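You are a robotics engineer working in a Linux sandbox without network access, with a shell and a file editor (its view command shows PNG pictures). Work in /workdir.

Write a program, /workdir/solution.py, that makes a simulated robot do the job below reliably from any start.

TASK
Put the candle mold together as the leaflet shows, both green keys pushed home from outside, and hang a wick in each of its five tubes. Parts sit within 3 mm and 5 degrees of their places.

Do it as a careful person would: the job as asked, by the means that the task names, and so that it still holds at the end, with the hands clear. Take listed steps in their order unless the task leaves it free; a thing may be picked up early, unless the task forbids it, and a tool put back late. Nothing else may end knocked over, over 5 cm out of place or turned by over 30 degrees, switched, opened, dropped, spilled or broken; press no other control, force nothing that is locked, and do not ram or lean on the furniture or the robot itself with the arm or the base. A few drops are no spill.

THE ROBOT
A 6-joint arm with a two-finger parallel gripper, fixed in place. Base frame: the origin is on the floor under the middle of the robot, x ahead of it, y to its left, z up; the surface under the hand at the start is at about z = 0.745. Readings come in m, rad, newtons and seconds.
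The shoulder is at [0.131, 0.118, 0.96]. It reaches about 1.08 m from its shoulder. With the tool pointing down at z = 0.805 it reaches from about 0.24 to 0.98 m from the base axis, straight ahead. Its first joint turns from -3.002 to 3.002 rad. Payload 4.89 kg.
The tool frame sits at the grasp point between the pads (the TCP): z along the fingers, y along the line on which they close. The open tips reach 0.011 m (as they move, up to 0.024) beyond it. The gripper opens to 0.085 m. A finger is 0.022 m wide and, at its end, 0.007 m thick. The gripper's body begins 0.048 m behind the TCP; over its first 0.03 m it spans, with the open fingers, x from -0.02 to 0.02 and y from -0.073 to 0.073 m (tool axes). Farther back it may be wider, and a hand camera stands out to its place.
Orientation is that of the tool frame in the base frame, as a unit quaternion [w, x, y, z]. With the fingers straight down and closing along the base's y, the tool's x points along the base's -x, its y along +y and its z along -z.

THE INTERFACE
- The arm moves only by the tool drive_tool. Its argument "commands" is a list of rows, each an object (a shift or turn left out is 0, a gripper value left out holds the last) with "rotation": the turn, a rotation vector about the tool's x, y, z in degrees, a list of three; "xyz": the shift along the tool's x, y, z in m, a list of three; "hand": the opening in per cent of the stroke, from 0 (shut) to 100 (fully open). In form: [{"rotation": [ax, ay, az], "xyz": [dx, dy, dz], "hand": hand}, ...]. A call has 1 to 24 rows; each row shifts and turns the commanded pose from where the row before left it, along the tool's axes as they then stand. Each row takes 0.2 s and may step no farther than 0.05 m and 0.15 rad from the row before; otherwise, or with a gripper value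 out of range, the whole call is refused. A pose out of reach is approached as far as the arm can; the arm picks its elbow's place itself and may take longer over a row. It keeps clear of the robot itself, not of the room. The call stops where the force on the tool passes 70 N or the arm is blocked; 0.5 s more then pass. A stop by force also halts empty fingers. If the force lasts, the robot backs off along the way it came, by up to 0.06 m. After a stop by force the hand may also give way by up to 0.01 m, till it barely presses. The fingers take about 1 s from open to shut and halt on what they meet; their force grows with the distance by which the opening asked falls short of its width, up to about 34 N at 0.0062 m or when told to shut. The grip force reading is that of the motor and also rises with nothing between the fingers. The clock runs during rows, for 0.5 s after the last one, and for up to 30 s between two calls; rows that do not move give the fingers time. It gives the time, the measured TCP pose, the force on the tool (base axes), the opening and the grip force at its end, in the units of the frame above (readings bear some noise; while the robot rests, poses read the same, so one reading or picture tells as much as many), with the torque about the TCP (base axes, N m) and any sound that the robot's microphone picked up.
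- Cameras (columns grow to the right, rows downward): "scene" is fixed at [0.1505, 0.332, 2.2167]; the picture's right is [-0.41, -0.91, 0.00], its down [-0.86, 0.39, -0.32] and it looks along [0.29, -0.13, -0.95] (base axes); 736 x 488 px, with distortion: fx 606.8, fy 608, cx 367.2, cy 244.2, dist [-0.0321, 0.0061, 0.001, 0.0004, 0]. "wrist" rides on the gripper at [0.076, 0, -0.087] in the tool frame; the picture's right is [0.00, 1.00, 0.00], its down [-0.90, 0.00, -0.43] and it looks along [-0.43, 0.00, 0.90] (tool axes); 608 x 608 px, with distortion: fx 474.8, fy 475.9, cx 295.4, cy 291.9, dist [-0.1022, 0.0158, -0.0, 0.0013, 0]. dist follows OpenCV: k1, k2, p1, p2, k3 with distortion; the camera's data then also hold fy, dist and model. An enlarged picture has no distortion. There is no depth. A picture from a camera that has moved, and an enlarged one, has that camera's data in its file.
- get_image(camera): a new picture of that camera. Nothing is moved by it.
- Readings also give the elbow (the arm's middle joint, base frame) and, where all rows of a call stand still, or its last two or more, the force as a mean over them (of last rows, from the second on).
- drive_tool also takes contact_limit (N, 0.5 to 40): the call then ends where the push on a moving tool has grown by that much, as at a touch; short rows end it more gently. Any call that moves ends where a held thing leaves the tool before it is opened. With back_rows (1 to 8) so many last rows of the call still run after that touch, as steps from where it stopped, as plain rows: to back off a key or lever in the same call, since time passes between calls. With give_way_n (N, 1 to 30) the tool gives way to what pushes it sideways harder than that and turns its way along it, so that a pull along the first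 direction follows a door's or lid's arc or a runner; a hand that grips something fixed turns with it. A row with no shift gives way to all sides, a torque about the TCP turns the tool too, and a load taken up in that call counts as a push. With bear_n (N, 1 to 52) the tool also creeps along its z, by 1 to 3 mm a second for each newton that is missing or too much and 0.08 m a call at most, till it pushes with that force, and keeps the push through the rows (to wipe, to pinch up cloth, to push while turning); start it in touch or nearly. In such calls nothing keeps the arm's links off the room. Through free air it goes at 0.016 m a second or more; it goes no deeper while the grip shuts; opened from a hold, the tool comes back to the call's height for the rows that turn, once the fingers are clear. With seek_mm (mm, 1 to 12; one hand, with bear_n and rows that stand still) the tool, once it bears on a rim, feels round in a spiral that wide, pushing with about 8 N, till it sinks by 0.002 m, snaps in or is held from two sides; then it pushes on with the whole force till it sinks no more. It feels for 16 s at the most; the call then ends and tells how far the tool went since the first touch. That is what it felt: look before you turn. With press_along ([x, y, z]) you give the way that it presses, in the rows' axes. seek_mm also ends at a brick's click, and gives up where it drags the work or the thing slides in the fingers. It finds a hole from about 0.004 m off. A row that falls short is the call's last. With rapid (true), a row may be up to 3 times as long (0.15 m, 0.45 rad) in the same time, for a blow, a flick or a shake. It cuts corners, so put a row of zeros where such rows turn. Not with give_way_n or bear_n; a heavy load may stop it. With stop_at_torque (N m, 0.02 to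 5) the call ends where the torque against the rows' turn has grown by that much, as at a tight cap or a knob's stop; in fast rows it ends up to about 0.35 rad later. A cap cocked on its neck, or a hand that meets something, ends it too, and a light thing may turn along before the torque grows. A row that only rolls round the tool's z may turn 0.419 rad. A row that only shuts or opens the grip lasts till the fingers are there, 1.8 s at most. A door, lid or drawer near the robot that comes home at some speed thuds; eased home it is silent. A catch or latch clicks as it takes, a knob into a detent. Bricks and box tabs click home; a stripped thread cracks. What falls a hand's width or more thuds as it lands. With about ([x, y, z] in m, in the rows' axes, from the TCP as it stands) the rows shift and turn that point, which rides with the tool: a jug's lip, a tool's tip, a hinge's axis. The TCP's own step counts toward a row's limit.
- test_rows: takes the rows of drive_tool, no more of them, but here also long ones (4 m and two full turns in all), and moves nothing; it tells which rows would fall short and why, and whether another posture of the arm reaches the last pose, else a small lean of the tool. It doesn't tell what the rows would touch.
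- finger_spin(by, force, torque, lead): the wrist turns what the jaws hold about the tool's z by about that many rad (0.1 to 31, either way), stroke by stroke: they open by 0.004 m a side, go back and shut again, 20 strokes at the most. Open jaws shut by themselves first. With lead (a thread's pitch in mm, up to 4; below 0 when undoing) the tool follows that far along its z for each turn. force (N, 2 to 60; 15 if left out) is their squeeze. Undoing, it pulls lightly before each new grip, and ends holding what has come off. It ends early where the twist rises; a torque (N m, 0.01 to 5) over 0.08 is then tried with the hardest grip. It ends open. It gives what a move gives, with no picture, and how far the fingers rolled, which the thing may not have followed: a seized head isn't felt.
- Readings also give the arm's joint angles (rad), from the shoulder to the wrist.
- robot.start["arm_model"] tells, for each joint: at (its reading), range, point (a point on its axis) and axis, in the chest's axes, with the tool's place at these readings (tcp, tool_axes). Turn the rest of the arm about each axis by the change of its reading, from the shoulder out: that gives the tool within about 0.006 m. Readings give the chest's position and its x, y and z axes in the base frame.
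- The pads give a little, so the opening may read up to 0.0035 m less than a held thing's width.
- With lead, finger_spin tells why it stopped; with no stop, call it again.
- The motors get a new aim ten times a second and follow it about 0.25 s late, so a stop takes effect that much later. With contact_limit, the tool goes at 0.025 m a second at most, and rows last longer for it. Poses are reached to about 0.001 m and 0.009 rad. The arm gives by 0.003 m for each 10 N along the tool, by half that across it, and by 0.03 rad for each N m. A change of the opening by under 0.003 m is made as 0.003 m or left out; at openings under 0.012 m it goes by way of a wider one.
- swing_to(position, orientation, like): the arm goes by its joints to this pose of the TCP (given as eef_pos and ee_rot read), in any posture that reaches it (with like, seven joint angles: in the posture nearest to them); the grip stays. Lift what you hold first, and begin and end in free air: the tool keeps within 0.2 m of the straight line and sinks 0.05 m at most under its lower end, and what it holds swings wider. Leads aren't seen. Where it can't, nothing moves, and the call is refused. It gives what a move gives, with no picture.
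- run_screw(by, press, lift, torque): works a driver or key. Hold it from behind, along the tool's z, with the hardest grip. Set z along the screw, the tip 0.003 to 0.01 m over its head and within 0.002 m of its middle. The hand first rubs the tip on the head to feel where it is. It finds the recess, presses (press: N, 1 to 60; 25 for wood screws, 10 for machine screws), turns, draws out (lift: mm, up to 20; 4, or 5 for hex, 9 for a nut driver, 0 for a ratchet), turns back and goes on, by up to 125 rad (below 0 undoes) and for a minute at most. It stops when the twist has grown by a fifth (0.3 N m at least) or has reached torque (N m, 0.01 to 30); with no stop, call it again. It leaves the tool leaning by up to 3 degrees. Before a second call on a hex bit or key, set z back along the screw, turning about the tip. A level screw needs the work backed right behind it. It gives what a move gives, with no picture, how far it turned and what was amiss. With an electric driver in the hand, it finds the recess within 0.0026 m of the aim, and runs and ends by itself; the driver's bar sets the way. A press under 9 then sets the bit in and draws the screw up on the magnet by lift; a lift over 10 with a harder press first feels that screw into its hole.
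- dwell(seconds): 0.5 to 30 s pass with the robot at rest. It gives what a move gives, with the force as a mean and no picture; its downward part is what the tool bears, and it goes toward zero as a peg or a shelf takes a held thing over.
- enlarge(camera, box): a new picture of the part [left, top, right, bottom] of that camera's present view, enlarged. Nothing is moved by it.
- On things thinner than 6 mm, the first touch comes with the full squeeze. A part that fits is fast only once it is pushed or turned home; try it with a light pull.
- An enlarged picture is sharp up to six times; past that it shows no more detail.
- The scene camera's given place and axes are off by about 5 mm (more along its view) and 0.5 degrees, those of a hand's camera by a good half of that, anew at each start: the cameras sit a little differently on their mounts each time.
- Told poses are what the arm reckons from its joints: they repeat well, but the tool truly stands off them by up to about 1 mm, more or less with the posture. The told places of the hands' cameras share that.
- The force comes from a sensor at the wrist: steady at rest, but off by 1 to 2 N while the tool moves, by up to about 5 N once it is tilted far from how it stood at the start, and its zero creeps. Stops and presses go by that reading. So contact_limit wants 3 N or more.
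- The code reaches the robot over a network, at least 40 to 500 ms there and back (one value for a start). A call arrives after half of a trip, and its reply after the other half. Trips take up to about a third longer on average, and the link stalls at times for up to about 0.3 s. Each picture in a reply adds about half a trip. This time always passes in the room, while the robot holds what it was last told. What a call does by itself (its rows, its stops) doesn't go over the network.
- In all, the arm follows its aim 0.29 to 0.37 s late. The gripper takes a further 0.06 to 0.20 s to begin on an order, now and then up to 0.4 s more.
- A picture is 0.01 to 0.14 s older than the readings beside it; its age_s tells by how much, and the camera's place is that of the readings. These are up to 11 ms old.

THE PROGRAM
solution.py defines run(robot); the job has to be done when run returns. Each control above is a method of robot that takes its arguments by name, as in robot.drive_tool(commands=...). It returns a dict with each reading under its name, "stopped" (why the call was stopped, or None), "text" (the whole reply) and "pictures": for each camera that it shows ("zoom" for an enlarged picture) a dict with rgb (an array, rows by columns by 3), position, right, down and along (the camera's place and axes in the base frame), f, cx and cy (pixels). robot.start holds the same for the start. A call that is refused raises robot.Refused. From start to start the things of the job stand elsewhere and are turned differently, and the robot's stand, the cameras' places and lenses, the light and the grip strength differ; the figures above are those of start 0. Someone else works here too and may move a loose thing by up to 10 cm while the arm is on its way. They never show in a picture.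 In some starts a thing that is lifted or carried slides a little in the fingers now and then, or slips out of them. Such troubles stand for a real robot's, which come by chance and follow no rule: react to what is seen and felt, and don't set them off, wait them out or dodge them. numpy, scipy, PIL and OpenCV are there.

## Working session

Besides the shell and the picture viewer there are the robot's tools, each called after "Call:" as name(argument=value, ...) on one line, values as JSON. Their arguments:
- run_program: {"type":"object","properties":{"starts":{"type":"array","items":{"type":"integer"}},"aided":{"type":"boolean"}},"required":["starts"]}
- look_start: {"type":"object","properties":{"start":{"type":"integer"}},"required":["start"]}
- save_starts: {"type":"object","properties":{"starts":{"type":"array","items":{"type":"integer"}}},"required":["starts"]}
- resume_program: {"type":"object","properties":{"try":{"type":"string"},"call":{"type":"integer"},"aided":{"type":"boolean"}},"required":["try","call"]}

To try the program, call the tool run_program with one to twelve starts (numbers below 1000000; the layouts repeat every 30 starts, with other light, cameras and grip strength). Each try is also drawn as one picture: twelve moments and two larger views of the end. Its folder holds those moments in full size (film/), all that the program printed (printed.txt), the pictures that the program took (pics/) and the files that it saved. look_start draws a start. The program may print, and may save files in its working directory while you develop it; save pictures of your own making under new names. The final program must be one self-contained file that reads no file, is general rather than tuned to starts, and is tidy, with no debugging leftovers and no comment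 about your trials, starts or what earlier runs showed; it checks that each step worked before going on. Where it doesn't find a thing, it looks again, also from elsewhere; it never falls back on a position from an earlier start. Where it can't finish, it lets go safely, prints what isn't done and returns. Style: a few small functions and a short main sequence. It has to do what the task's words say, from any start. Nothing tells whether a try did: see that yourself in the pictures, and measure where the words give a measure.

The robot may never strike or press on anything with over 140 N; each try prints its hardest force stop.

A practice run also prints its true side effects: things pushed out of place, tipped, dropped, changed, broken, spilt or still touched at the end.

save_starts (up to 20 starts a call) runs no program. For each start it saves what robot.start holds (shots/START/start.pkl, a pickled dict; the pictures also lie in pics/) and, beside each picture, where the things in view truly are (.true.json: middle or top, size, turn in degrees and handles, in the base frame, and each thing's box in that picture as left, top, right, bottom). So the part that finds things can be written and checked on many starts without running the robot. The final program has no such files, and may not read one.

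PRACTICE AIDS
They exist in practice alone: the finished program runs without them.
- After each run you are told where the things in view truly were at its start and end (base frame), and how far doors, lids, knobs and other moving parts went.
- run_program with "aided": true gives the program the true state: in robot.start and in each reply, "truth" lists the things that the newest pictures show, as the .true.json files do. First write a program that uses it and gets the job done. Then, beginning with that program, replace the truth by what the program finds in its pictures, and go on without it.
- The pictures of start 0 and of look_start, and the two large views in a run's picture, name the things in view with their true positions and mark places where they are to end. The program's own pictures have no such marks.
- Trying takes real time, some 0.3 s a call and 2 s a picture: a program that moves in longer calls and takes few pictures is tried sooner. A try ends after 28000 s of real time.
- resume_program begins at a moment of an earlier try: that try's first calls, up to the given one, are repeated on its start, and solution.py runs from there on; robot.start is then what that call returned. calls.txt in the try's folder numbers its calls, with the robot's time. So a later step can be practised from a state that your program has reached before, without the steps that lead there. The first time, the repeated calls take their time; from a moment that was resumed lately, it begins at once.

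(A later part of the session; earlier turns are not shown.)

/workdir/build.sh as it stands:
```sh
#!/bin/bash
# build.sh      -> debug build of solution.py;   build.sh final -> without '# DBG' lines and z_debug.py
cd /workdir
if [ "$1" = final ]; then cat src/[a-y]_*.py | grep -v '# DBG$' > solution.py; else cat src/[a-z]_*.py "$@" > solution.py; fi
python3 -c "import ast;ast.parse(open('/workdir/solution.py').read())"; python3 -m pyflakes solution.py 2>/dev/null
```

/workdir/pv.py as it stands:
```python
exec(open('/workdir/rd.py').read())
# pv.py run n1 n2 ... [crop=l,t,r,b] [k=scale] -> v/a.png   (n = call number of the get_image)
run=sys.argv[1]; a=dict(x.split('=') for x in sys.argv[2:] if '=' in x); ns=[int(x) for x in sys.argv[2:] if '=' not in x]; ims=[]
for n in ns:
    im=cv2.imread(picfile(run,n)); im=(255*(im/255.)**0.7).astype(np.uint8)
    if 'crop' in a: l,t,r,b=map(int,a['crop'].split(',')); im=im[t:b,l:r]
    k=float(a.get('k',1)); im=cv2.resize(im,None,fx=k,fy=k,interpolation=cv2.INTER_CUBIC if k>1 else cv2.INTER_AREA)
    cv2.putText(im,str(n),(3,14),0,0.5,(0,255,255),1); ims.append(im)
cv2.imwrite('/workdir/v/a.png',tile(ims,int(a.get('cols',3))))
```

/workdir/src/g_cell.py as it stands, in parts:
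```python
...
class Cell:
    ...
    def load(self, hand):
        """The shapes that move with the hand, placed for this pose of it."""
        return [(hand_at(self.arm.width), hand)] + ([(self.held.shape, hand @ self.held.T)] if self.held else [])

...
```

```bash
cd /workdir; for s in 42 43 44; do echo "=== $s"; grep -E "^(plan|TROUBLE|DROP|ABANDON|push|  found|  set down)" runs/022_start$s/log.txt | tail -62 | cut -c1-150; done
```

```text
=== 42
plan key [510, -518, 752] tilt 90 slot None cost 1.49 tip [ 4.8 -3.   3.3] slant 90 way 1 [775s #284]
TROUBLE the fingers did not close on the key [808s #292]
  found key [509, -514, 752] tilt 90 slot None [827s #301]
plan key [509, -514, 752] tilt 90 slot None cost 2.15 tip [ 4.8 -1.9 -4. ] slant 105 way 1 [895s #301]
TROUBLE the hand was stopped: stopped in row 5: the held thing left the tool; the commanded pose is now the measured one [937s #312]
  found key [383, 372, 749] tilt 90 slot None [954s #320]
plan key [383, 372, 749] tilt 90 slot None cost 1.82 tip [-6.2 -3.2 12.9] slant 60 way 1 [975s #320]
TROUBLE the hand was stopped: stopped in row 24: the held thing left the tool; the commanded pose is now the measured one [1022s #330]
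  found key [735, -459, 764] tilt 90 slot None [1080s #355]
plan key [735, -459, 764] tilt 90 slot None cost 2.03 tip [ 4.8 -2.2  0.7] slant 105 way 3 [1138s #355]
  set down key [404, -605, 752] tilt 90 slot None [154.4 478.7 -11. ] 6.5 deg [1205s #377]
plan key [404, -605, 752] tilt 90 slot None cost 1.39 tip [-6.2  3.5 11. ] slant 45 way 1 [1224s #378]
  set down key [397, 220, 755] tilt 0 slot None [ 257.7 -334.   -18. ] 0.8 deg [1269s #397]
plan key [397, 220, 755] tilt 0 slot None cost 0.29 tip [-13.7   0.    3.5] slant 0 way 1 [1272s #398]
TROUBLE the hand was stopped: stopped in row 19: the held thing left the tool; the commanded pose is now the measured one [1287s #406]
  found key [283, 178, 755] tilt 0 slot None [1301s #414]
plan key [283, 178, 755] tilt 0 slot None cost 0.36 tip [-13.7   0.    3.5] slant 0 way 1 [1302s #414]
  set down key [506, -128, 863] tilt 0 slot None [114.1   0.4  90. ] 0.4 deg [1348s #434]
plan tube [622, 14, 810] tilt 0 slot None cost 0.07 tip [ 0.  0. 97.] slant 0 way 1 [1387s #456]
DROP tube [ 660.3  -62.8 1032.6] [1408s #468]
TROUBLE dropped on purpose [1408s #468]
  found tube [683, -109, 818] tilt 0 slot None [1420s #476]
plan tube [683, -109, 818] tilt 0 slot None cost 0.07 tip [ 0.  0. 97.] slant 0 way 1 [1424s #476]
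TROUBLE the tube does not go in [1522s #514]
  set down tube [721, 20, 814] tilt 0 slot None [ -89.6 -168.6   -2. ] 0.0 deg [1579s #538]
plan tube [570, -11, 810] tilt 0 slot None cost 0.07 tip [ 0.  0. 97.] slant 0 way 1 [1584s #538]
  set down tube [687, -146, 812] tilt 0 slot None [-72.6   0.2  -4. ] 0.0 deg [1632s #557]
plan tube [720, 220, 814] tilt 0 slot None cost 0.32 tip [ 0.  0. 97.] slant 0 way 1 [1634s #557]
  set down tube [651, -143, 812] tilt 0 slot None [-36.7   0.6  -4. ] 0.0 deg [1679s #576]
plan tube [674, -1, 811] tilt 0 slot None cost 0.07 tip [ 0.  0. 97.] slant 0 way 1 [1684s #576]
  set down tube [615, -138, 812] tilt 0 slot None [-0.4 -0.2 -4. ] 0.0 deg [1730s #595]
plan tube [721, 20, 814] tilt 0 slot None cost 0.32 tip [ 0.  0. 97.] slant 0 way 1 [1732s #595]
DROP tube [ 668.9  -52.7 1034.6] [1757s #607]
TROUBLE dropped on purpose [1757s #607]
  found tube [581, -43, 758] tilt 89 slot None [1781s #615]
plan tube [694, 59, 770] tilt 89 slot None cost 1.39 tip [-3.2  0.  96.8] slant 45 way 3 [1795s #615]
  set down tube [579, -135, 812] tilt 0 slot None [35.5  0.2 -4. ] 0.0 deg [1880s #638]
plan tube [581, -43, 758] tilt 89 slot None cost 1.40 tip [-3.7  0.  23.9] slant 105 way 1 [2008s #638]
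TROUBLE the fingers met something on their way to the tube [2037s #645]
  found tube [581, -43, 758] tilt 89 slot None [2060s #654]
plan tube [581, -43, 758] tilt 89 slot None cost 1.33 tip [ 0.  0. 78.] slant 90 way 1 [2174s #654]
TROUBLE the fingers met something on their way to the tube [2202s #661]
  found tube [581, -43, 758] tilt 89 slot None [2224s #670]
plan tube [581, -43, 758] tilt 89 slot None cost 1.33 tip [ 1.1  0.  40.1] slant 120 way 1 [2341s #670]
TROUBLE the fingers met something on their way to the tube [2369s #677]
  found tube [581, -43, 758] tilt 89 slot None [2389s #686]
plan tube [581, -43, 758] tilt 89 slot None cost 1.46 tip [-3.   0.  20.6] slant 105 way 1 [2507s #686]
TROUBLE the fingers met something on their way to the tube [2541s #694]
  found tube [581, -43, 758] tilt 89 slot None [2567s #704]
plan tube [581, -43, 758] tilt 89 slot None cost 1.44 tip [ 0.9  0.  33.4] slant 120 way 1 [2680s #704]
TROUBLE the fingers met something on their way to the tube [2708s #711]
  found tube [581, -43, 758] tilt 89 slot None [2730s #720]
plan tube [581, -43, 758] tilt 89 slot None cost 1.90 tip [ 1.6  0.  58.2] slant 75 way 1 [2893s #720]
TROUBLE the fingers met something on their way to the tube [2921s #727]
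  found tube [581, -43, 758] tilt 89 slot None [2944s #736]
plan tube [581, -43, 758] tilt 89 slot None cost 1.67 tip [ 0.  0. 70.] slant 90 way 1 [3051s #736]
TROUBLE the fingers met something on their way to the tube [3079s #743]
  found tube [581, -43, 758] tilt 89 slot None [3103s #752]
plan tube [581, -43, 758] tilt 89 slot None cost 1.98 tip [ 1.6  0.  58.2] slant 75 way 1 [3233s #752]
TROUBLE the fingers met something on their way to the tube [3260s #760]
  found tube [581, -43, 758] tilt 89 slot None [3282s #770]
ABANDON ('tube', 1) [3282s #770]
=== 43
plan cup [498, 283, 752] tilt 0 slot None cost 0.34 tip [ 0.   0.  11.8] slant 0 way 1 [214s #70]
DROP cup [623.8 -96.7 946.5] [254s #82]
TROUBLE dropped on purpose [254s #82]
  found cup [626, -121, 752] tilt 0 slot None [276s #90]
plan cup [506, 225, 752] tilt 0 slot None cost 0.48 tip [-0.4  0.  11.8] slant 15 way 1 [277s #90]
  set down cup [614, -182, 762] tilt 0 slot None [-36.3   0.3  -8. ] 0.0 deg [338s #108]
plan cup [646, 104, 764] tilt 0 slot None cost 0.39 tip [ 0.   0.  11.8] slant 0 way 1 [343s #109]
  set down cup [650, -184, 762] tilt 0 slot None [ 0.   0.4 -8. ] 0.0 deg [391s #127]
plan cup [626, -121, 752] tilt 0 slot None cost 0.21 tip [-6.   0.  10.3] slant 0 way 1 [395s #128]
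  set down cup [686, -186, 762] tilt 0 slot None [35.6  0.7 -8. ] 0.0 deg [442s #146]
plan tube [601, 155, 810] tilt 0 slot None cost 0.26 tip [ 0.   0.  95.5] slant 0 way 1 [455s #147]
DROP tube [ 649.4  203.6 1036.7] [488s #159]
TROUBLE dropped on purpose [488s #159]
  found tube [611, 235, 769] tilt 89 slot None [540s #167]
  found tube [610, 261, 769] tilt 89 slot None [540s #167]
  found post [476, 299, 755] tilt 90 slot None [573s #175]
plan cup [611, 204, 764] tilt 0 slot None cost 0.09 tip [ 0.   0.  10.3] slant 0 way 1 [574s #175]
  set down cup [723, -190, 762] tilt 0 slot None [72.6 -0.2 -8. ] 0.0 deg [633s #194]
plan post [431, -477, 762] tilt 90 slot None cost 0.84 tip [ 0.   9.5 93.5] slant 60 way 1 [645s #199]
  set down post [543, -177, 813] tilt 0 slot None [-107.2   -0.4    0. ] 0.8 deg [705s #217]
plan post [476, 299, 755] tilt 90 slot None cost 1.00 tip [ 1.1  0.  62.7] slant 45 way 1 [707s #218]
  set down post [759, -193, 813] tilt 0 slot None [108.5  -0.7   0. ] 0.3 deg [762s #239]
plan plate [644, -417, 771] tilt 0 slot None cost 1.23 tip [  0.   -1.2 -10.6] slant 12 way 2 [781s #244]
  set down plate [651, -185, 847] tilt 0 slot None [ 0.4 -0.6 90. ] 0.1 deg [860s #268]
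plan key [524, 184, 766] tilt 0 slot None cost 0.62 tip [-6.2 -0.  11.5] slant 0 way 1 [936s #273]
  set down key [399, -303, 754] tilt 0 slot None [-241.2 -141.6  -18. ] 0.1 deg [1009s #293]
plan key [399, -303, 754] tilt 0 slot None cost 0.30 tip [-13.7   0.    3.5] slant 0 way 1 [1016s #294]
  set down key [760, -193, 862] tilt 0 slot None [115.5  -0.3  90. ] 0.1 deg [1079s #313]
plan key [587, -364, 766] tilt 0 slot None cost 0.13 tip [-3.2  0.   3.5] slant 0 way 1 [1114s #313]
  set down key [397, -298, 754] tilt 0 slot None [-248.6 -129.5  -18. ] 0.1 deg [1181s #332]
plan key [397, -298, 754] tilt 0 slot None cost 0.29 tip [-13.7   0.    3.5] slant 0 way 1 [1184s #333]
  set down key [541, -177, 862] tilt 0 slot None [-114.6    0.    90. ] 0.5 deg [1232s #352]
plan tube [545, 125, 810] tilt 0 slot None cost 0.07 tip [ 0.  0. 97.] slant 0 way 1 [1277s #373]
  set down tube [579, -179, 811] tilt 0 slot None [-71.3  -0.1  -4. ] 0.0 deg [1325s #392]
plan tube [719, 219, 815] tilt 0 slot None cost 0.17 tip [ 0.  0. 97.] slant 0 way 1 [1326s #392]
  set down tube [616, -183, 811] tilt 0 slot None [-34.6  -0.6  -4. ] 0.0 deg [1373s #411]
plan tube [696, 294, 769] tilt 89 slot None cost 1.43 tip [ 2.1  0.  33.9] slant 45 way 2 [1620s #411]
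DROP tube [664.   -7.1 940.5] [1676s #426]
TROUBLE dropped on purpose [1676s #426]
  found tube [671, 44, 762] tilt 80 slot None [1755s #442]
plan tube [610, 261, 769] tilt 89 slot None cost 1.14 tip [  0.   0. 106.] slant 90 way 1 [1811s #442]
TROUBLE the hand was stopped: stopped in row 3: the held thing left the tool; the commanded pose is now the measured one [1848s #450]
  found tube [611, 260, 769] tilt 89 slot None [1884s #459]
plan tube [611, 260, 769] tilt 89 slot None cost 1.22 tip [  0.   0. 106.] slant 90 way 1 [1938s #459]
TROUBLE the hand was stopped: stopped in row 3: the held thing left the tool; the commanded pose is now the measured one [1967s #467]
  found tube [610, 259, 769] tilt 89 slot None [2000s #476]
plan tube [610, 259, 769] tilt 89 slot None cost 1.24 tip [  0.   0. 106.] slant 90 way 1 [2049s #476]
TROUBLE the hand was stopped: stopped in row 3: the held thing left the tool; the commanded pose is now the measured one [2078s #484]
  found tube [611, 259, 769] tilt 89 slot None [2102s #493]
plan tube [611, 259, 769] tilt 89 slot None cost 1.24 tip [  0.   0. 106.] slant 90 way 1 [2153s #493]
TROUBLE the hand was stopped: stopped in row 3: the held thing left the tool; the commanded pose is now the measured one [2187s #501]
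  found tube [611, 259, 769] tilt 89 slot None [2211s #510]
plan tube [611, 259, 769] tilt 89 slot None cost 1.27 tip [  0.   0. 106.] slant 90 way 1 [2249s #510]
TROUBLE the hand was stopped: stopped in row 3: the held thing left the tool; the commanded pose is now the measured one [2278s #518]
  found tube [612, 257, 769] tilt 89 slot None [2301s #527]
plan tube [612, 257, 769] tilt 89 slot None cost 1.37 tip [  0.   0. 106.] slant 90 way 1 [2339s #527]
TROUBLE the hand was stopped: stopped in row 3: the held thing left the tool; the commanded pose is now the measured one [2372s #535]
  found tube [612, 257, 769] tilt 89 slot None [2397s #544]
plan tube [612, 257, 769] tilt 89 slot None cost 1.35 tip [  0.   0. 106.] slant 90 way 1 [2431s #544]
TROUBLE the hand was stopped: stopped in row 3: the held thing left the tool; the commanded pose is now the measured one [2464s #552]
  found tube [612, 257, 769] tilt 89 slot None [2494s #561]
ABANDON ('tube', 3) [2494s #561]
=== 44
plan key [445, -187, 755] tilt 0 slot None cost 0.30 tip [-13.7   0.    3.5] slant 0 way 1 [2041s #566]
  set down key [794, 193, 863] tilt 0 slot None [-114.7   -0.2   90. ] 0.0 deg [2088s #585]
plan key [676, 329, 764] tilt 90 slot None cost 1.38 tip [-6.2  3.5 11. ] slant 45 way 1 [2137s #585]
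  set down key [443, 184, 755] tilt 0 slot None [ 202.5 -170.2  -18. ] 0.8 deg [2192s #604]
plan key [443, 184, 755] tilt 0 slot None cost 0.31 tip [-13.7   0.    3.5] slant 0 way 1 [2195s #605]
DROP key [516.9 120.8 940.2] [2219s #618]
TROUBLE dropped on purpose [2219s #618]
  found key [501, 43, 752] tilt 90 slot None [2236s #626]
plan key [501, 43, 752] tilt 90 slot None cost 1.40 tip [-6.2 -3.5 11. ] slant 45 way 1 [2268s #626]
  set down key [443, 184, 755] tilt 0 slot None [ 203.9 -168.1  -18. ] 0.6 deg [2327s #649]
plan key [443, 184, 755] tilt 0 slot None cost 0.29 tip [-13.7   0.    3.5] slant 0 way 1 [2329s #650]
  set down key [603, 83, 863] tilt 0 slot None [116.2   0.4  90. ] 0.8 deg [2380s #669]
plan tube [770, 369, 814] tilt 0 slot None cost 0.25 tip [ 0.  0. 97.] slant 0 way 1 [2430s #690]
  set down tube [763, 174, 812] tilt 0 slot None [-73.2   0.6  -4. ] 0.0 deg [2482s #709]
plan tube [770, 519, 814] tilt 0 slot None cost 0.94 tip [-6.6  0.  98.7] slant 15 way 1 [2570s #709]
  set down tube [731, 157, 812] tilt 0 slot None [-36.7  -0.2  -4. ] 0.0 deg [2639s #728]
plan tube [435, 327, 757] tilt 89 slot None cost 1.09 tip [-3.2  0.  96.8] slant 45 way 1 [2713s #728]
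  set down tube [701, 140, 812] tilt 0 slot None [-2.2 -0.2 -4. ] 0.0 deg [2789s #747]
TROUBLE no tube can be taken [3281s #747]
  found tube [770, 319, 814] tilt 0 slot None [3315s #755]
  found tube [442, 149, 757] tilt 89 slot None [3387s #787]
plan tube [770, 319, 814] tilt 0 slot None cost 0.27 tip [ 0.  0. 97.] slant 0 way 1 [3387s #787]
  set down tube [668, 121, 812] tilt 0 slot None [35.1  0.1 -4. ] 0.0 deg [3434s #806]
plan tube [442, 149, 757] tilt 89 slot None cost 1.09 tip [ 3.2  0.  96.8] slant 45 way 1 [3436s #806]
  set down tube [638, 105, 812] tilt 0 slot None [69.3 -0.5 -4. ] 0.0 deg [3484s #825]
plan wick [769, -213, 820] tilt 0 slot None cost 0.16 tip [0.  0.  3.5] slant 0 way 1 [3520s #841]
  set down wick [762, 175, 829] tilt 0 slot None [-72.4  -0.3 102. ] 0.2 deg [3559s #860]
plan wick [765, -264, 820] tilt 0 slot None cost 0.18 tip [0.  0.  3.5] slant 0 way 1 [3559s #860]
  set down wick [730, 157, 829] tilt 0 slot None [-36.   -0.3 102. ] 0.0 deg [3597s #879]
plan wick [762, -313, 820] tilt 0 slot None cost 0.15 tip [0.  0.  3.5] slant 0 way 1 [3597s #879]
DROP wick [ 754.8    0.6 1026.6] [3618s #891]
TROUBLE dropped on purpose [3618s #891]
  found wick [762, 85, 768] tilt 90 slot None [3635s #899]
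plan wick [772, -164, 820] tilt 0 slot None cost 0.13 tip [0.  0.  3.5] slant 0 way 1 [3635s #899]
  set down wick [700, 138, 829] tilt 0 slot None [ -0.6   1.6 102. ] 0.3 deg [3678s #918]
plan wick [777, -113, 820] tilt 0 slot None cost 0.15 tip [0.  0.  3.5] slant 0 way 1 [3678s #918]
  set down wick [668, 120, 829] tilt 0 slot None [ 35.9   0.3 102. ] 0.0 deg [3718s #937]
plan wick [762, 85, 768] tilt 90 slot None cost 1.58 tip [ 0.   3.  13.2] slant 120 way 3 [3727s #937]
DROP wick [633.7 161.2 936.4] [3764s #954]
TROUBLE dropped on purpose [3764s #954]
  found wick [533, 218, 754] tilt 81 slot None [3782s #962]
plan wick [533, 218, 754] tilt 81 slot None cost 1.57 tip [ 5.2  0.  11. ] slant 120 way 1 [3796s #962]
TROUBLE the hand was stopped: stopped in row 4: the held thing left the tool; the commanded pose is now the measured one [3840s #974]
  found wick [372, 373, 749] tilt 90 slot None [3859s #983]
plan wick [372, 373, 749] tilt 90 slot None cost 1.93 tip [ 0.  -3.   2.8] slant 60 way 1 [3860s #983]
TROUBLE the hand was stopped: stopped in row 12: the held thing left the tool; the commanded pose is now the measured one [3883s #993]
  found wick [653, 225, 749] tilt 90 slot None [3899s #1001]
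plan wick [653, 225, 749] tilt 90 slot None cost 0.65 tip [ 0.  -1.5  5. ] slant 90 way 1 [3905s #1001]
TROUBLE the fingers did not close on the wick [3921s #1009]
  found wick [652, 225, 749] tilt 90 slot None [3941s #1018]
plan wick [652, 225, 749] tilt 90 slot None cost 0.69 tip [ 0.  -1.5  5. ] slant 90 way 1 [3947s #1018]
TROUBLE the fingers did not close on the wick [3965s #1026]
  found wick [653, 224, 749] tilt 90 slot None [3986s #1035]
plan wick [653, 224, 749] tilt 90 slot None cost 1.15 tip [ 0.  -0.1  1.8] slant 75 way 1 [3993s #1035]
TROUBLE the fingers did not close on the wick [4009s #1043]
  found wick [653, 225, 749] tilt 90 slot None [4028s #1052]
plan wick [653, 225, 749] tilt 90 slot None cost 1.22 tip [0.  0.1 1.8] slant 75 way 1 [4035s #1052]
TROUBLE the fingers did not close on the wick [4055s #1060]
  found wick [653, 224, 749] tilt 90 slot None [4077s #1069]
plan wick [653, 224, 749] tilt 90 slot None cost 1.79 tip [0.  0.8 5.1] slant 105 way 1 [4085s #1069]
  set down wick [470, 181, 751] tilt 92 slot None [ 207.1 -170.1  -13.1] 4.1 deg [4134s #1087]
ABANDON ('wick', 1) [4137s #1088]
```

```bash
cd /workdir; grep -n -A14 "^plan tube \[581, -43" runs/022_start42/log.txt | head -70 | cut -c1-260; python3 - <<'E'
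import pickle
for n in (641,643,657):
    try:
        t=pickle.load(open(f'runs/022_start42/truth{n}.pkl','rb'))
        for x in t: print(n,x)
    except Exception as e: print(n,e)
E
```

```text
1069:plan tube [581, -43, 758] tilt 89 slot None cost 1.40 tip [-3.7  0.  23.9] slant 105 way 1 [2008s #638]
1070-    grip 28.0 -> 28.3 F [0.1 0.4 0.4] 
1071-    drive 9  off [ 0.1 -0.2 -0. ] 0.51 F [0.  0.6 0.1] 
1072-    look #641
1073-  track tube [0.2 0.5 0. ] 0.0 deg, score 1.00
1074-    drive 10  off [-0.  -0.1  0. ] 0.52 F [-0.1  0.7  0.1] 
1075-    look #643
1076-  track tube [0.4 0.1 0. ] 0.0 deg, score 1.16
1077-    drive 9 {'contact_limit': 6} off [-0.4  0.8  7.3] 0.46 F [-0.2  0.6  0.5] stopped in row 8: the force on the tool changed by as much as was aske
1078-    grip 28.0 -> 28.3 F [0.1 0.7 0.1] 
1079-TROUBLE the fingers met something on their way to the tube [2037s #645]
1080-    drive 19  off [-0.2  0.8 -0.7] 0.56 F [0.2 0.7 0. ] 
1081-search [ 0.6 -0.   0.8] {'tube': 1} [2039s #646]
1082-    drive 9  off [-1.1  0.3 -0.3] 0.28 F [ 0.2  0.5 -0.6] 
1083-    look #648
--
1099:plan tube [581, -43, 758] tilt 89 slot None cost 1.33 tip [ 0.  0. 78.] slant 90 way 1 [2174s #654]
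1100-    grip 28.0 -> 28.3 F [ 0.3  0.8 -0.7] 
1101-    drive 8  off [-0.9  0.1 -0.5] 0.27 F [-0.2  0.8 -0.6] 
1102-    look #657
1103-  track tube [0.7 0.4 0. ] 0.0 deg, score 1.14
1104-    drive 10  off [-0.1  0.4 -0.2] 0.27 F [-0.2  1.3 -0.5] 
1105-    look #659
1106-  track tube [0.  0.1 0. ] 0.1 deg, score 1.22
1107-    drive 8 {'contact_limit': 6} off [-0.6  0.4  4.6] 0.28 F [-0.1  1.1 -0.4] stopped in row 8: the force on the tool changed by as much as was aske
1108-    grip 28.0 -> 28.3 F [ 0.   0.8 -0.5] 
1109-TROUBLE the fingers met something on their way to the tube [2202s #661]
1110-    drive 20  off [ 0.4 -1.6 -0.3] 0.28 F [-0.1  0.9 -1.1] 
1111-search [ 0.6 -0.   0.8] {'tube': 1} [2205s #662]
1112-    drive 10  off [-0.9  0.5 -0.1] 0.13 F [ 0.2  1.1 -0.6] 
1113-    look #664
--
1129:plan tube [581, -43, 758] tilt 89 slot None cost 1.33 tip [ 1.1  0.  40.1] slant 120 way 1 [2341s #670]
1130-    grip 28.0 -> 28.3 F [ 0.2  1.2 -1. ] 
1131-    drive 11  off [-0.2  0.7 -0.4] 0.18 F [-0.5  0.6  0.2] 
1132-    look #673
1133-  track tube [0.2 0.1 0. ] 0.0 deg, score 1.00
1134-    drive 10  off [-0.2  0.4 -0.2] 0.16 F [0.2 0.6 0.5] 
1135-    look #675
1136-  track tube [0.3 0.6 0. ] 0.0 deg, score 1.16
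1137-    drive 8 {'contact_limit': 6} off [-0.1  0.4  7.1] 0.12 F [0.3 0.5 0.9] stopped in row 8: the force on the tool changed by as much as was aske
1138-    grip 28.0 -> 28.3 F [0.  0.7 0.4] 
1139-TROUBLE the fingers met something on their way to the tube [2369s #677]
1140-    drive 19  off [ 0.4  0.5 -0.5] 0.17 F [-0.3  0.7 -0.1] 
1141-search [ 0.6 -0.   0.8] {'tube': 1} [2372s #678]
1142-    drive 9  off [ 0.  -0.  -0.4] 0.32 F [-0.3  0.8 -0.3] 
1143-    look #680
--
1159:plan tube [581, -43, 758] tilt 89 slot None cost 1.46 tip [-3.   0.  20.6] slant 105 way 1 [2507s #686]
1160-    grip 28.0 -> 28.3 F [ 0.3  0.6 -0.7] 
1161-    drive 24  off [ 0.1 -0.2 -0.7] 0.25 F [ 0.1  1.4 -0.1] 
1162-    drive 7  off [-0.2 -0.4 -0.7] 0.19 F [-0.1  1.   0. ] 
1163-    look #690
1164-  track tube [0.3 1.  0. ] 0.2 deg, score 1.08
1165-    drive 10  off [ 0.2  0.7 -0.8] 0.21 F [0.  0.6 0. ] 
1166-    look #692
1167-  track tube [-0.4  0.7  0. ] 0.2 deg, score 1.20
1168-    drive 8 {'contact_limit': 6} off [-0.7 -0.   6.7] 0.30 F [-0.5  0.9  3. ] stopped in row 7: the force on the tool changed by as much as was aske
1169-    grip 28.0 -> 28.3 F [0.1 0.8 0.3] 
1170-TROUBLE the fingers met something on their way to the tube [2541s #694]
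1171-    drive 19  off [-0.4  0.5 -0.2] 0.37 F [ 0.1  1.  -0.3] 
1172-search [ 0.6 -0.   0.8] {'tube': 1} [2545s #695]
1173-    drive 24  off [-0.1  0.8  0.3] 0.29 F [ 0.3  0.9 -0.5] 
--
1191:plan tube [581, -43, 758] tilt 89 slot None cost 1.44 tip [ 0.9  0.  33.4] slant 120 way 1 [2680s #704]
1192-    grip 28.0 -> 28.3 F [ 0.   1.  -0.3] 
1193-    drive 10  off [-0.5  0.3 -0.3] 0.20 F [-0.1  1.1  0.4] 
1194-    look #707
1195-  track tube [0.  0.4 0. ] 0.1 deg, score 0.99
1196-    drive 10  off [-0.6  0.4  0.1] 0.18 F [-0.1  0.9  0.4] 
641 {'name': 'soapstone mold base', 'centre': [0.614, -0.139, 0.754], 'size': [0.27, 0.1, 0.018], 'yaw': -6.0, 'tilt': 0, 'foot_top_z': [0.745, 0.763]}
641 {'name': 'rubber tip cup', 'centre': [0.65, -0.143, 0.763], 'size': [0.025, 0.025, 0.016], 'yaw': 102.0, 'tilt': 0, 'foot_top_z': [0.755, 0.771]}
641 {'name': 'tin candle tube', 'centre': [0.65, -0.143, 0.812], 'size': [0.027, 0.027, 0.106], 'yaw': -118.0, 'tilt': 0, 'foot_top_z': [0.759, 0.865]}
641 {'name': 'waxed wick', 'centre': [0.702, -0.37, 0.82], 'size': [0.03, 0.009, 0.1], 'yaw': 7.0, 'tilt': 0, 'foot_top_z': [0.77, 0.87]}
641 {'name': 'rubber tip cup', 'centre': [0.614, -0.138, 0.763], 'size': [0.025, 0.025, 0.016], 'yaw': 102.0, 'tilt': 0, 'foot_top_z': [0.755, 0.771]}
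641 {'name': 'tin candle tube', 'centre': [0.614, -0.138, 0.812], 'size': [0.027, 0.027, 0.106], 'yaw': 16.0, 'tilt': 1, 'foot_top_z': [0.759, 0.866]}
641 {'name': 'waxed wick', 'centre': [0.708, -0.419, 0.82], 'size': [0.03, 0.009, 0.1], 'yaw': 7.0, 'tilt': 0, 'foot_top_z': [0.77, 0.87]}
641 {'name': 'rubber tip cup', 'centre': [0.686, -0.146, 0.763], 'size': [0.025, 0.025, 0.016], 'yaw': -158.0, 'tilt': 0, 'foot_top_z': [0.755, 0.771]}
641 {'name': 'tin candle tube', 'centre': [0.581, -0.043, 0.757], 'size': [0.027, 0.027, 0.106], 'yaw': 88.0, 'tilt': 89, 'foot_top_z': [0.738, 0.775]}
641 {'name': 'waxed wick', 'centre': [0.715, -0.469, 0.82], 'size': [0.03, 0.009, 0.1], 'yaw': 7.0, 'tilt': 0, 'foot_top_z': [0.77, 0.87]}
641 {'name': 'rubber tip cup', 'centre': [0.579, -0.135, 0.763], 'size': [0.025, 0.025, 0.016], 'yaw': -25.0, 'tilt': 0, 'foot_top_z': [0.755, 0.771]}
641 {'name': 'tin candle tube', 'centre': [0.579, -0.136, 0.812], 'size': [0.027, 0.027, 0.106], 'yaw': -164.0, 'tilt': 1, 'foot_top_z': [0.759, 0.865]}
641 {'name': 'waxed wick', 'centre': [0.721, -0.518, 0.82], 'size': [0.03, 0.009, 0.1], 'yaw': 7.0, 'tilt': 0, 'foot_top_z': [0.77, 0.87]}
641 {'name': 'rubber tip cup', 'centre': [0.543, -0.132, 0.763], 'size': [0.025, 0.025, 0.016], 'yaw': -31.0, 'tilt': 0, 'foot_top_z': [0.755, 0.771]}
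641 {'name': 'tin candle tube', 'centre': [0.686, -0.147, 0.812], 'size': [0.027, 0.027, 0.106], 'yaw': 40.0, 'tilt': 0, 'foot_top_z': [0.759, 0.865]}
641 {'name': 'waxed wick', 'centre': [0.727, -0.568, 0.82], 'size': [0.03, 0.009, 0.1], 'yaw': 7.0, 'tilt': 0, 'foot_top_z': [0.77, 0.87]}
643 {'name': 'soapstone mold base', 'centre': [0.614, -0.139, 0.754], 'size': [0.27, 0.1, 0.018], 'yaw': -6.0, 'tilt': 0, 'foot_top_z': [0.745, 0.763]}
643 {'name': 'rubber tip cup', 'centre': [0.65, -0.143, 0.763], 'size': [0.025, 0.025, 0.016], 'yaw': 102.0, 'tilt': 0, 'foot_top_z': [0.755, 0.771]}
643 {'name': 'tin candle tube', 'centre': [0.65, -0.143, 0.812], 'size': [0.027, 0.027, 0.106], 'yaw': -118.0, 'tilt': 0, 'foot_top_z': [0.759, 0.865]}
643 {'name': 'waxed wick', 'centre': [0.702, -0.37, 0.82], 'size': [0.03, 0.009, 0.1], 'yaw': 7.0, 'tilt': 0, 'foot_top_z': [0.77, 0.87]}
643 {'name': 'rubber tip cup', 'centre': [0.614, -0.138, 0.763], 'size': [0.025, 0.025, 0.016], 'yaw': 102.0, 'tilt': 0, 'foot_top_z': [0.755, 0.771]}
643 {'name': 'tin candle tube', 'centre': [0.614, -0.138, 0.812], 'size': [0.027, 0.027, 0.106], 'yaw': 16.0, 'tilt': 1, 'foot_top_z': [0.759, 0.866]}
643 {'name': 'waxed wick', 'centre': [0.708, -0.419, 0.82], 'size': [0.03, 0.009, 0.1], 'yaw': 7.0, 'tilt': 0, 'foot_top_z': [0.77, 0.87]}
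643 {'name': 'rubber tip cup', 'centre': [0.686, -0.146, 0.763], 'size': [0.025, 0.025, 0.016], 'yaw': -158.0, 'tilt': 0, 'foot_top_z': [0.755, 0.771]}
643 {'name': 'tin candle tube', 'centre': [0.581, -0.043, 0.757], 'size': [0.027, 0.027, 0.106], 'yaw': 88.0, 'tilt': 89, 'foot_top_z': [0.738, 0.775]}
643 {'name': 'waxed wick', 'centre': [0.715, -0.469, 0.82], 'size': [0.03, 0.009, 0.1], 'yaw': 7.0, 'tilt': 0, 'foot_top_z': [0.77, 0.87]}
643 {'name': 'rubber tip cup', 'centre': [0.579, -0.135, 0.763], 'size': [0.025, 0.025, 0.016], 'yaw': -25.0, 'tilt': 0, 'foot_top_z': [0.755, 0.771]}
643 {'name': 'tin candle tube', 'centre': [0.579, -0.136, 0.812], 'size': [0.027, 0.027, 0.106], 'yaw': -164.0, 'tilt': 1, 'foot_top_z': [0.759, 0.865]}
643 {'name': 'waxed wick', 'centre': [0.721, -0.518, 0.82], 'size': [0.03, 0.009, 0.1], 'yaw': 7.0, 'tilt': 0, 'foot_top_z': [0.77, 0.87]}
643 {'name': 'rubber tip cup', 'centre': [0.543, -0.132, 0.763], 'size': [0.025, 0.025, 0.016], 'yaw': -31.0, 'tilt': 0, 'foot_top_z': [0.755, 0.771]}
643 {'name': 'tin candle tube', 'centre': [0.686, -0.147, 0.812], 'size': [0.027, 0.027, 0.106], 'yaw': 40.0, 'tilt': 0, 'foot_top_z': [0.759, 0.865]}
643 {'name': 'waxed wick', 'centre': [0.727, -0.568, 0.82], 'size': [0.03, 0.009, 0.1], 'yaw': 7.0, 'tilt': 0, 'foot_top_z': [0.77, 0.87]}
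657 {'name': 'soapstone mold base', 'centre': [0.614, -0.139, 0.754], 'size': [0.27, 0.1, 0.018], 'yaw': -6.0, 'tilt': 0, 'foot_top_z': [0.745, 0.763]}
657 {'name': 'rubber tip cup', 'centre': [0.65, -0.143, 0.763], 'size': [0.025, 0.025, 0.016], 'yaw': 102.0, 'tilt': 0, 'foot_top_z': [0.755, 0.771]}
657 {'name': 'tin candle tube', 'centre': [0.65, -0.143, 0.812], 'size': [0.027, 0.027, 0.106], 'yaw': -118.0, 'tilt': 0, 'foot_top_z': [0.759, 0.865]}
657 {'name': 'waxed wick', 'centre': [0.702, -0.37, 0.82], 'size': [0.03, 0.009, 0.1], 'yaw': 7.0, 'tilt': 0, 'foot_top_z': [0.77, 0.87]}
657 {'name': 'rubber tip cup', 'centre': [0.614, -0.138, 0.763], 'size': [0.025, 0.025, 0.016], 'yaw': 102.0, 'tilt': 0, 'foot_top_z': [0.755, 0.771]}
657 {'name': 'tin candle tube', 'centre': [0.614, -0.138, 0.812], 'size': [0.027, 0.027, 0.106], 'yaw': 16.0, 'tilt': 1, 'foot_top_z': [0.759, 0.866]}
657 {'name': 'waxed wick', 'centre': [0.708, -0.419, 0.82], 'size': [0.03, 0.009, 0.1], 'yaw': 7.0, 'tilt': 0, 'foot_top_z': [0.77, 0.87]}
657 {'name': 'rubber tip cup', 'centre': [0.686, -0.146, 0.763], 'size': [0.025, 0.025, 0.016], 'yaw': -158.0, 'tilt': 0, 'foot_top_z': [0.755, 0.771]}
657 {'name': 'tin candle tube', 'centre': [0.581, -0.043, 0.757], 'size': [0.027, 0.027, 0.106], 'yaw': 88.0, 'tilt': 89, 'foot_top_z': [0.738, 0.775]}
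657 {'name': 'waxed wick', 'centre': [0.715, -0.469, 0.82], 'size': [0.03, 0.009, 0.1], 'yaw': 7.0, 'tilt': 0, 'foot_top_z': [0.77, 0.87]}
657 {'name': 'rubber tip cup', 'centre': [0.579, -0.135, 0.763], 'size': [0.025, 0.025, 0.016], 'yaw': -25.0, 'tilt': 0, 'foot_top_z': [0.755, 0.771]}
657 {'name': 'tin candle tube', 'centre': [0.579, -0.136, 0.812], 'size': [0.027, 0.027, 0.106], 'yaw': -164.0, 'tilt': 1, 'foot_top_z': [0.759, 0.865]}
657 {'name': 'waxed wick', 'centre': [0.721, -0.518, 0.82], 'size': [0.03, 0.009, 0.1], 'yaw': 7.0, 'tilt': 0, 'foot_top_z': [0.77, 0.87]}
657 {'name': 'rubber tip cup', 'centre': [0.543, -0.132, 0.763], 'size': [0.025, 0.025, 0.016], 'yaw': -31.0, 'tilt': 0, 'foot_top_z': [0.755, 0.771]}
657 {'name': 'tin candle tube', 'centre': [0.686, -0.147, 0.812], 'size': [0.027, 0.027, 0.106], 'yaw': 40.0, 'tilt': 0, 'foot_top_z': [0.759, 0.865]}
657 {'name': 'waxed wick', 'centre': [0.727, -0.568, 0.82], 'size': [0.03, 0.009, 0.1], 'yaw': 7.0, 'tilt': 0, 'foot_top_z': [0.77, 0.87]}
```

```bash
cd /workdir; grep -n -A14 "^plan tube \[610, 261" runs/022_start43/log.txt | head -30 | cut -c1-260; echo;  grep -n -A14 "^plan wick \[653, 22" runs/022_start44/log.txt | head -50 | cut -c1-260
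```

```text
748:plan tube [610, 261, 769] tilt 89 slot None cost 1.14 tip [  0.   0. 106.] slant 90 way 1 [1811s #442]
749-    grip 39.0 -> 38.9 F [-0.9  0.3 -1.2] 
750-    drive 11  off [ 0.   0.  -0.1] 0.17 F [-1.1  0.8 -0.7] 
751-    look #445
752-  track tube [0.2 0.1 0. ] 0.0 deg, score 1.17
753-    drive 9  off [-0.8  0.2  0. ] 0.20 F [-1.7  0.8 -0.6] 
754-    look #447
755-  track tube [-0.6  0.3  0. ] 0.0 deg, score 0.99
756-  doubt tube 0.99 [1840s #447]
757-    drive 9 {'contact_limit': 6} off [-0.6 -0.4  0.4] 0.16 F [-1.3  1.  -0.4] 
758-    grip 19.5 -> 23.3 F [-1.8  0.5  3.9] 
759-  gripped 23.3 of 27.0, off -0.7 0.3
760-    drive 19  off [  -0.3   -0.3 -130. ] 0.27 F [-1.3  0.8 -0.9] stopped in row 3: the held thing left the tool; the commanded pose is now the measured one
761-TROUBLE the hand was stopped: stopped in row 3: the held thing left the tool; the commanded pose is now the measured one [1848s #450]
762-    drive 12  off [-0.3  0.1  0.1] 0.11 F [-1.   0.8 -1.2] 

1652:plan wick [653, 225, 749] tilt 90 slot None cost 0.65 tip [ 0.  -1.5  5. ] slant 90 way 1 [3905s #1001]
1653-    grip 39.0 -> 39.3 F [-0.5 -0.6  0. ] 
1654-    drive 10  off [-0.3 -0.3 -0.4] 0.09 F [-0.9 -0.8  0. ] 
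1655-    look #1004
1656-  track wick [-0.   0.2  0. ] 0.0 deg, score 1.38
1657-    drive 10  off [ 0.5 -0.5 -0.1] 0.07 F [-0.6 -0.6  0. ] 
1658-    look #1006
1659-  track wick [-0.3  0.1  0. ] 0.0 deg, score 1.43
1660-    drive 8 {'contact_limit': 6} off [-0.3 -0.2 -0.2] 0.06 F [-1.  -0.6  0. ] 
1661-    grip 22.5 -> 32.7 F [-0.7 -0.5  0.3] 
1662-  gripped 32.7 of 30.0, off -0.2 -0.2
1663-    grip 39.0 -> 39.3 F [-0.9 -0.1 -0.3] 
1664-TROUBLE the fingers did not close on the wick [3921s #1009]
1665-    drive 20  off [-0.5 -0.4 -0.4] 0.06 F [-0.9 -0.2 -0.3] 
1666-search [0.7 0.2 0.8] {'wick': 1} [3924s #1010]
--
1716:plan wick [653, 224, 749] tilt 90 slot None cost 1.15 tip [ 0.  -0.1  1.8] slant 75 way 1 [3993s #1035]
1717-    grip 39.0 -> 39.3 F [-0.2 -0.3  0. ] 
1718-    drive 9  off [ 0.  -0.  -0.1] 0.35 F [-1.   0.1 -0.5] 
1719-    look #1038
1720-  track wick [0.1 0.2 0. ] 0.0 deg, score 1.43
1721-    drive 10  off [ 0.4 -0.3  0.1] 0.33 F [-0.7  0.4 -0.6] 
1722-    look #1040
1723-  track wick [-0.4  0.   0. ] 0.1 deg, score 1.43
1724-    drive 9 {'contact_limit': 6} off [-0.1  0.1  0.2] 0.26 F [-1.3  0.4  0. ] 
1725-    grip 22.5 -> 32.7 F [-1.5  0.4  0.3] 
1726-  gripped 32.7 of 30.0, off 0.1 0.2
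1727-    grip 39.0 -> 39.3 F [-1.3  0.2  0.1] 
1728-TROUBLE the fingers did not close on the wick [4009s #1043]
1729-    drive 20  off [-0.5  0.   0.5] 0.26 F [-1.3  0.2 -0.5] 
1730-search [0.7 0.2 0.8] {'wick': 1} [4012s #1044]
--
1748:plan wick [653, 225, 749] tilt 90 slot None cost 1.22 tip [0.  0.1 1.8] slant 75 way 1 [4035s #1052]
1749-    grip 39.0 -> 39.3 F [-0.6 -0.2  0.3] 
1750-    drive 21  off [0.1 0.3 0.8] 0.43 F [-0.9  0.2  0. ] 
1751-    look #1055
1752-  track wick [0.5 0.1 0. ] 0.1 deg, score 1.30
1753-    drive 10  off [0.2 0.  0.3] 0.19 F [-0.9  0.3 -0.3] 
1754-    look #1057
1755-  track wick [-0.1 -0.1  0. ] 0.2 deg, score 1.18
1756-    drive 9 {'contact_limit': 6} off [0.1 0.1 0.3] 0.37 F [-1.1  0.7 -0.5] 
1757-    grip 22.5 -> 32.7 F [-0.9  0.8  0.2] 
1758-  gripped 32.7 of 30.0, off -0.0 0.3
1759-    grip 39.0 -> 39.3 F [-0.9  0.7 -0.1] 
1760-TROUBLE the fingers did not close on the wick [4055s #1060]
1761-    drive 20  off [0.2 0.5 0.7] 0.22 F [-1.   0.2 -0.5] 
1762-search [0.7 0.2 0.8] {'wick': 1} [4059s #1061]
--
1780:plan wick [653, 224, 749] tilt 90 slot None cost 1.79 tip [0.  0.8 5.1] slant 105 way 1 [4085s #1069]
1781-    grip 39.0 -> 39.3 F [-1.5 -0.2  0.4] 
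```

```bash
cd /workdir; export OMP_NUM_THREADS=1 OPENBLAS_NUM_THREADS=1; python3 pv.py 022_start42 641 643 657 659 673 675 k=0.7; cp v/a.png v/a1.png;  python3 pv.py 022_start43 445 447 453 455 k=0.8 cols=2; cp v/a.png v/a2.png; python3 pv.py 022_start44 1004 1006 1040 1057 k=0.8 cols=2
```

```text
(no output)
```

View /workdir/v/a1.png

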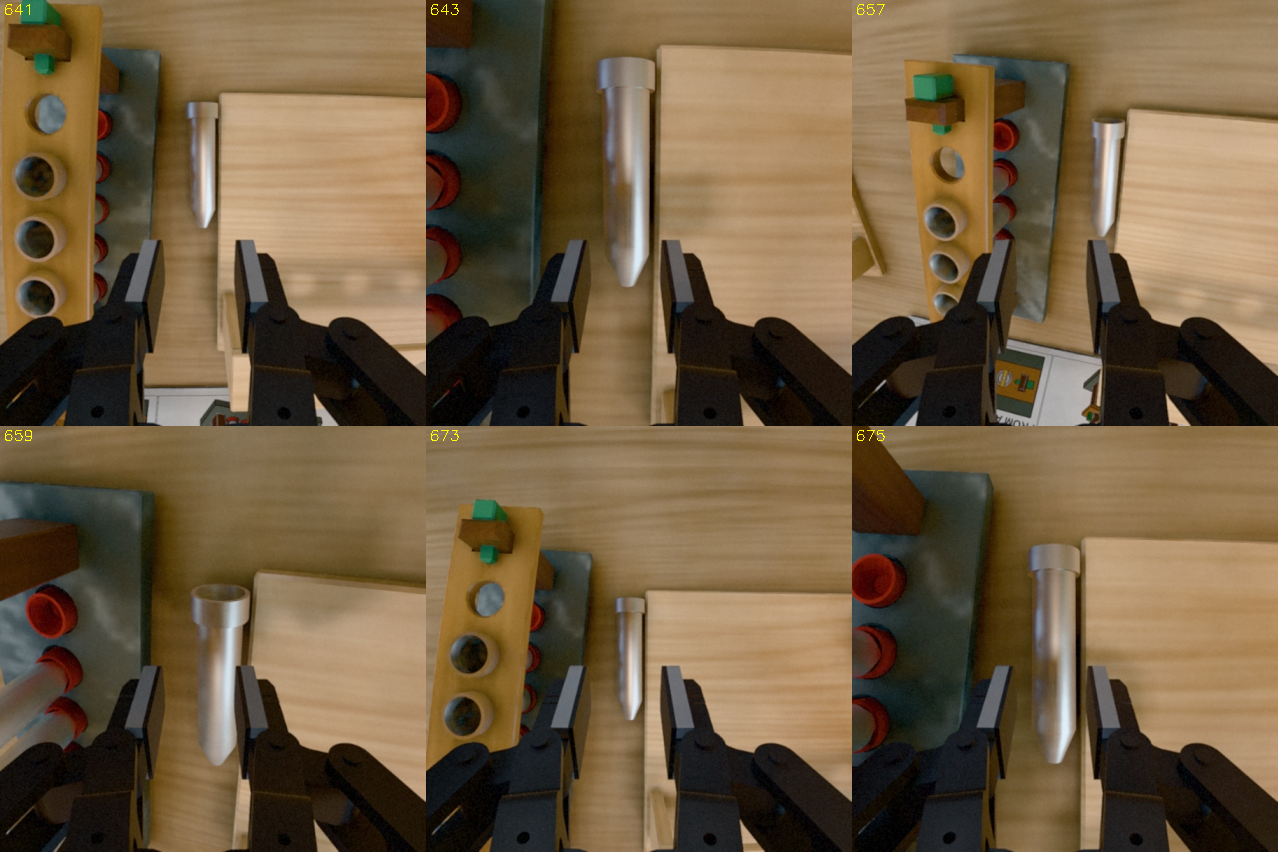

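```bash
cd /workdir; export OMP_NUM_THREADS=1 OPENBLAS_NUM_THREADS=1; ./build.sh; cat rd.py; ls runs/022_start42/trouble*; grep -c TROUBLE runs/022_start42/log.txt; cat top.py | head -40
```

```text
# helpers for looking into a run offline
import glob,json,os,sys
for f in sorted(glob.glob('/workdir/src/[a-z]_*.py')): exec(open(f).read())
np.set_printoptions(precision=2,suppress=True,linewidth=200)
def load(f): return pickle.load(open(f,'rb'))
def rundir(r): return '/workdir/v' if r=='v' else (glob.glob(f'/workdir/runs/{r}') or glob.glob(f'/workdir/runs/{r}*'))[0]
def state(r,name='survey'):
    D=load(f'{rundir(r)}/{name}.pkl'); W=[]
    for k,T,c,slot in D['things']:
        t=Thing(k,frame(T[:3,3],T[:3,2],T[:3,0]),Shape([c*1000],spacing=8) if c is not None else None); t.slot=slot; W.append(t)
    D['W']=W; return D
def rview(r,n,D,width=None):
    f=picfile(r,n)[:-4]; P=json.load(open(f+'.json')); P['rgb']=cv2.imread(f+'.png')[:,:,::-1]
    v=View(P,D['mount'],D['wood']); v.hand=v.told@inv(LENS)
    if width: v.blinds=[(hand_at(width,True).grown(1.5*MM),v.hand)]
    return v
def draw(view,items,k=1,crop=None,gamma=0.7):
    im=(255*(view.rgb[:,:,::-1]/255.)**gamma).astype(np.uint8); im=cv2.resize(im,None,fx=k,fy=k,interpolation=cv2.INTER_CUBIC)
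    for j,(shape,T) in enumerate(items):
        idx=visible_edges(view,shape,T)
        for u in view.project(apply(T,shape.points[idx])):
            u=(u+0.5)*k-0.5; cv2.circle(im,(int(u[0]*16),int(u[1]*16)),12,[(255,255,0),(0,255,0),(255,0,255),(255,0,0)][j%4],-1,cv2.LINE_AA,4)
    if crop: l,t,r,b=(int(x*k) for x in crop); im=im[t:b,l:r]
    return im
def show(T): return '%s rpy %s'%(np.round(T[:3,3]*1000,1),np.round(Rotation.from_matrix(T[:3,:3]).as_euler('xyz',degrees=True),1))
def tile(ims,cols):
    H=max(i.shape[0] for i in ims);W=max(i.shape[1] for i in ims)
    out=[cv2.copyMakeBorder(i,0,H-i.shape[0],0,W-i.shape[1],0) for i in ims]
    while len(out)>cols and len(out)%cols: out.append(out[0]*0)
    return np.vstack([np.hstack(out[i:i+cols]) for i in range(0,len(out),cols)])

def picfile(r,n):
    d=rundir(r); calls=[int(l.split()[0]) for l in open(d+'/calls.txt') if 'get_image' in l]
    fs=sorted(glob.glob(d+'/pics/*wrist.png'),key=lambda f:int(os.path.basename(f).split('_')[0]))
    m=dict(zip(calls[::-1],fs[::-1])); return m[n] if n in m else m[n-1]
runs/022_start42/trouble0.pkl
runs/022_start42/trouble1.pkl
runs/022_start42/trouble10.pkl
runs/022_start42/trouble11.pkl
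runs/022_start42/trouble12.pkl
runs/022_start42/trouble13.pkl
runs/022_start42/trouble14.pkl
runs/022_start42/trouble15.pkl
runs/022_start42/trouble16.pkl
runs/022_start42/trouble2.pkl
runs/022_start42/trouble3.pkl
runs/022_start42/trouble4.pkl
runs/022_start42/trouble5.pkl
runs/022_start42/trouble6.pkl
runs/022_start42/trouble7.pkl
runs/022_start42/trouble8.pkl
runs/022_start42/trouble9.pkl
17
# top.py RUN:DUMP ... -> v/a.png : plan view round the loose things of the next kind
exec(open('/workdir/t6.py').read().split("if __name__")[0])
COL={'cup':(0,0,255),'key':(0,160,0),'post':(20,60,110),'tube':(160,160,160),'wick':(0,220,220),'plate':(0,130,220),'cloth':(0,100,0),'leaflet':(255,200,200),'base':(120,90,90)}
def topview(cell,centre,extra=(),k=1400,n=480):
    im=np.full((n,n,3),255,np.uint8); polys=[]
    for shape,T,kind in [(t.shape,t.T,t.kind) for t in cell.things]+list(extra):
        for s in shape.solids:
            P=apply(T,s); uv=np.c_[n/2-(P[:,1]-centre[1])*k,n/2-(P[:,0]-centre[0])*k]
            polys.append((P[:,2].max(),cv2.convexHull(uv.round().astype(np.int32)),kind))
    for z,h,kind in sorted(polys,key=lambda p:p[0]):
        o=im.copy(); cv2.fillConvexPoly(o,h,COL.get(kind,(170,200,230) if kind!='hand' else (60,60,60))); im=cv2.addWeighted(im,0.5 if kind!='hand' else 0.85,o,0.5 if kind!='hand' else 0.15,0); cv2.polylines(im,[h],True,(0,0,0),1)
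    return im
if __name__=='__main__':
    ims=[]
    for arg in sys.argv[1:]:
        cell=world(arg); kind=next(k for k in SLOTS if cell.open_slots(k))
        for t in cell.every(kind):
            if t.loose:
                print(arg,describe(t),show(t.T),'zmin %.1f'%((apply(t.T,t.shape.corners)[:,2].min()-cell.floor)/MM))
                im=topview(cell,t.middle); cv2.putText(im,arg,(3,14),0,0.5,(0,0,0),1); ims.append(im)
    cv2.imwrite('/workdir/v/a.png',tile(ims,3))
```

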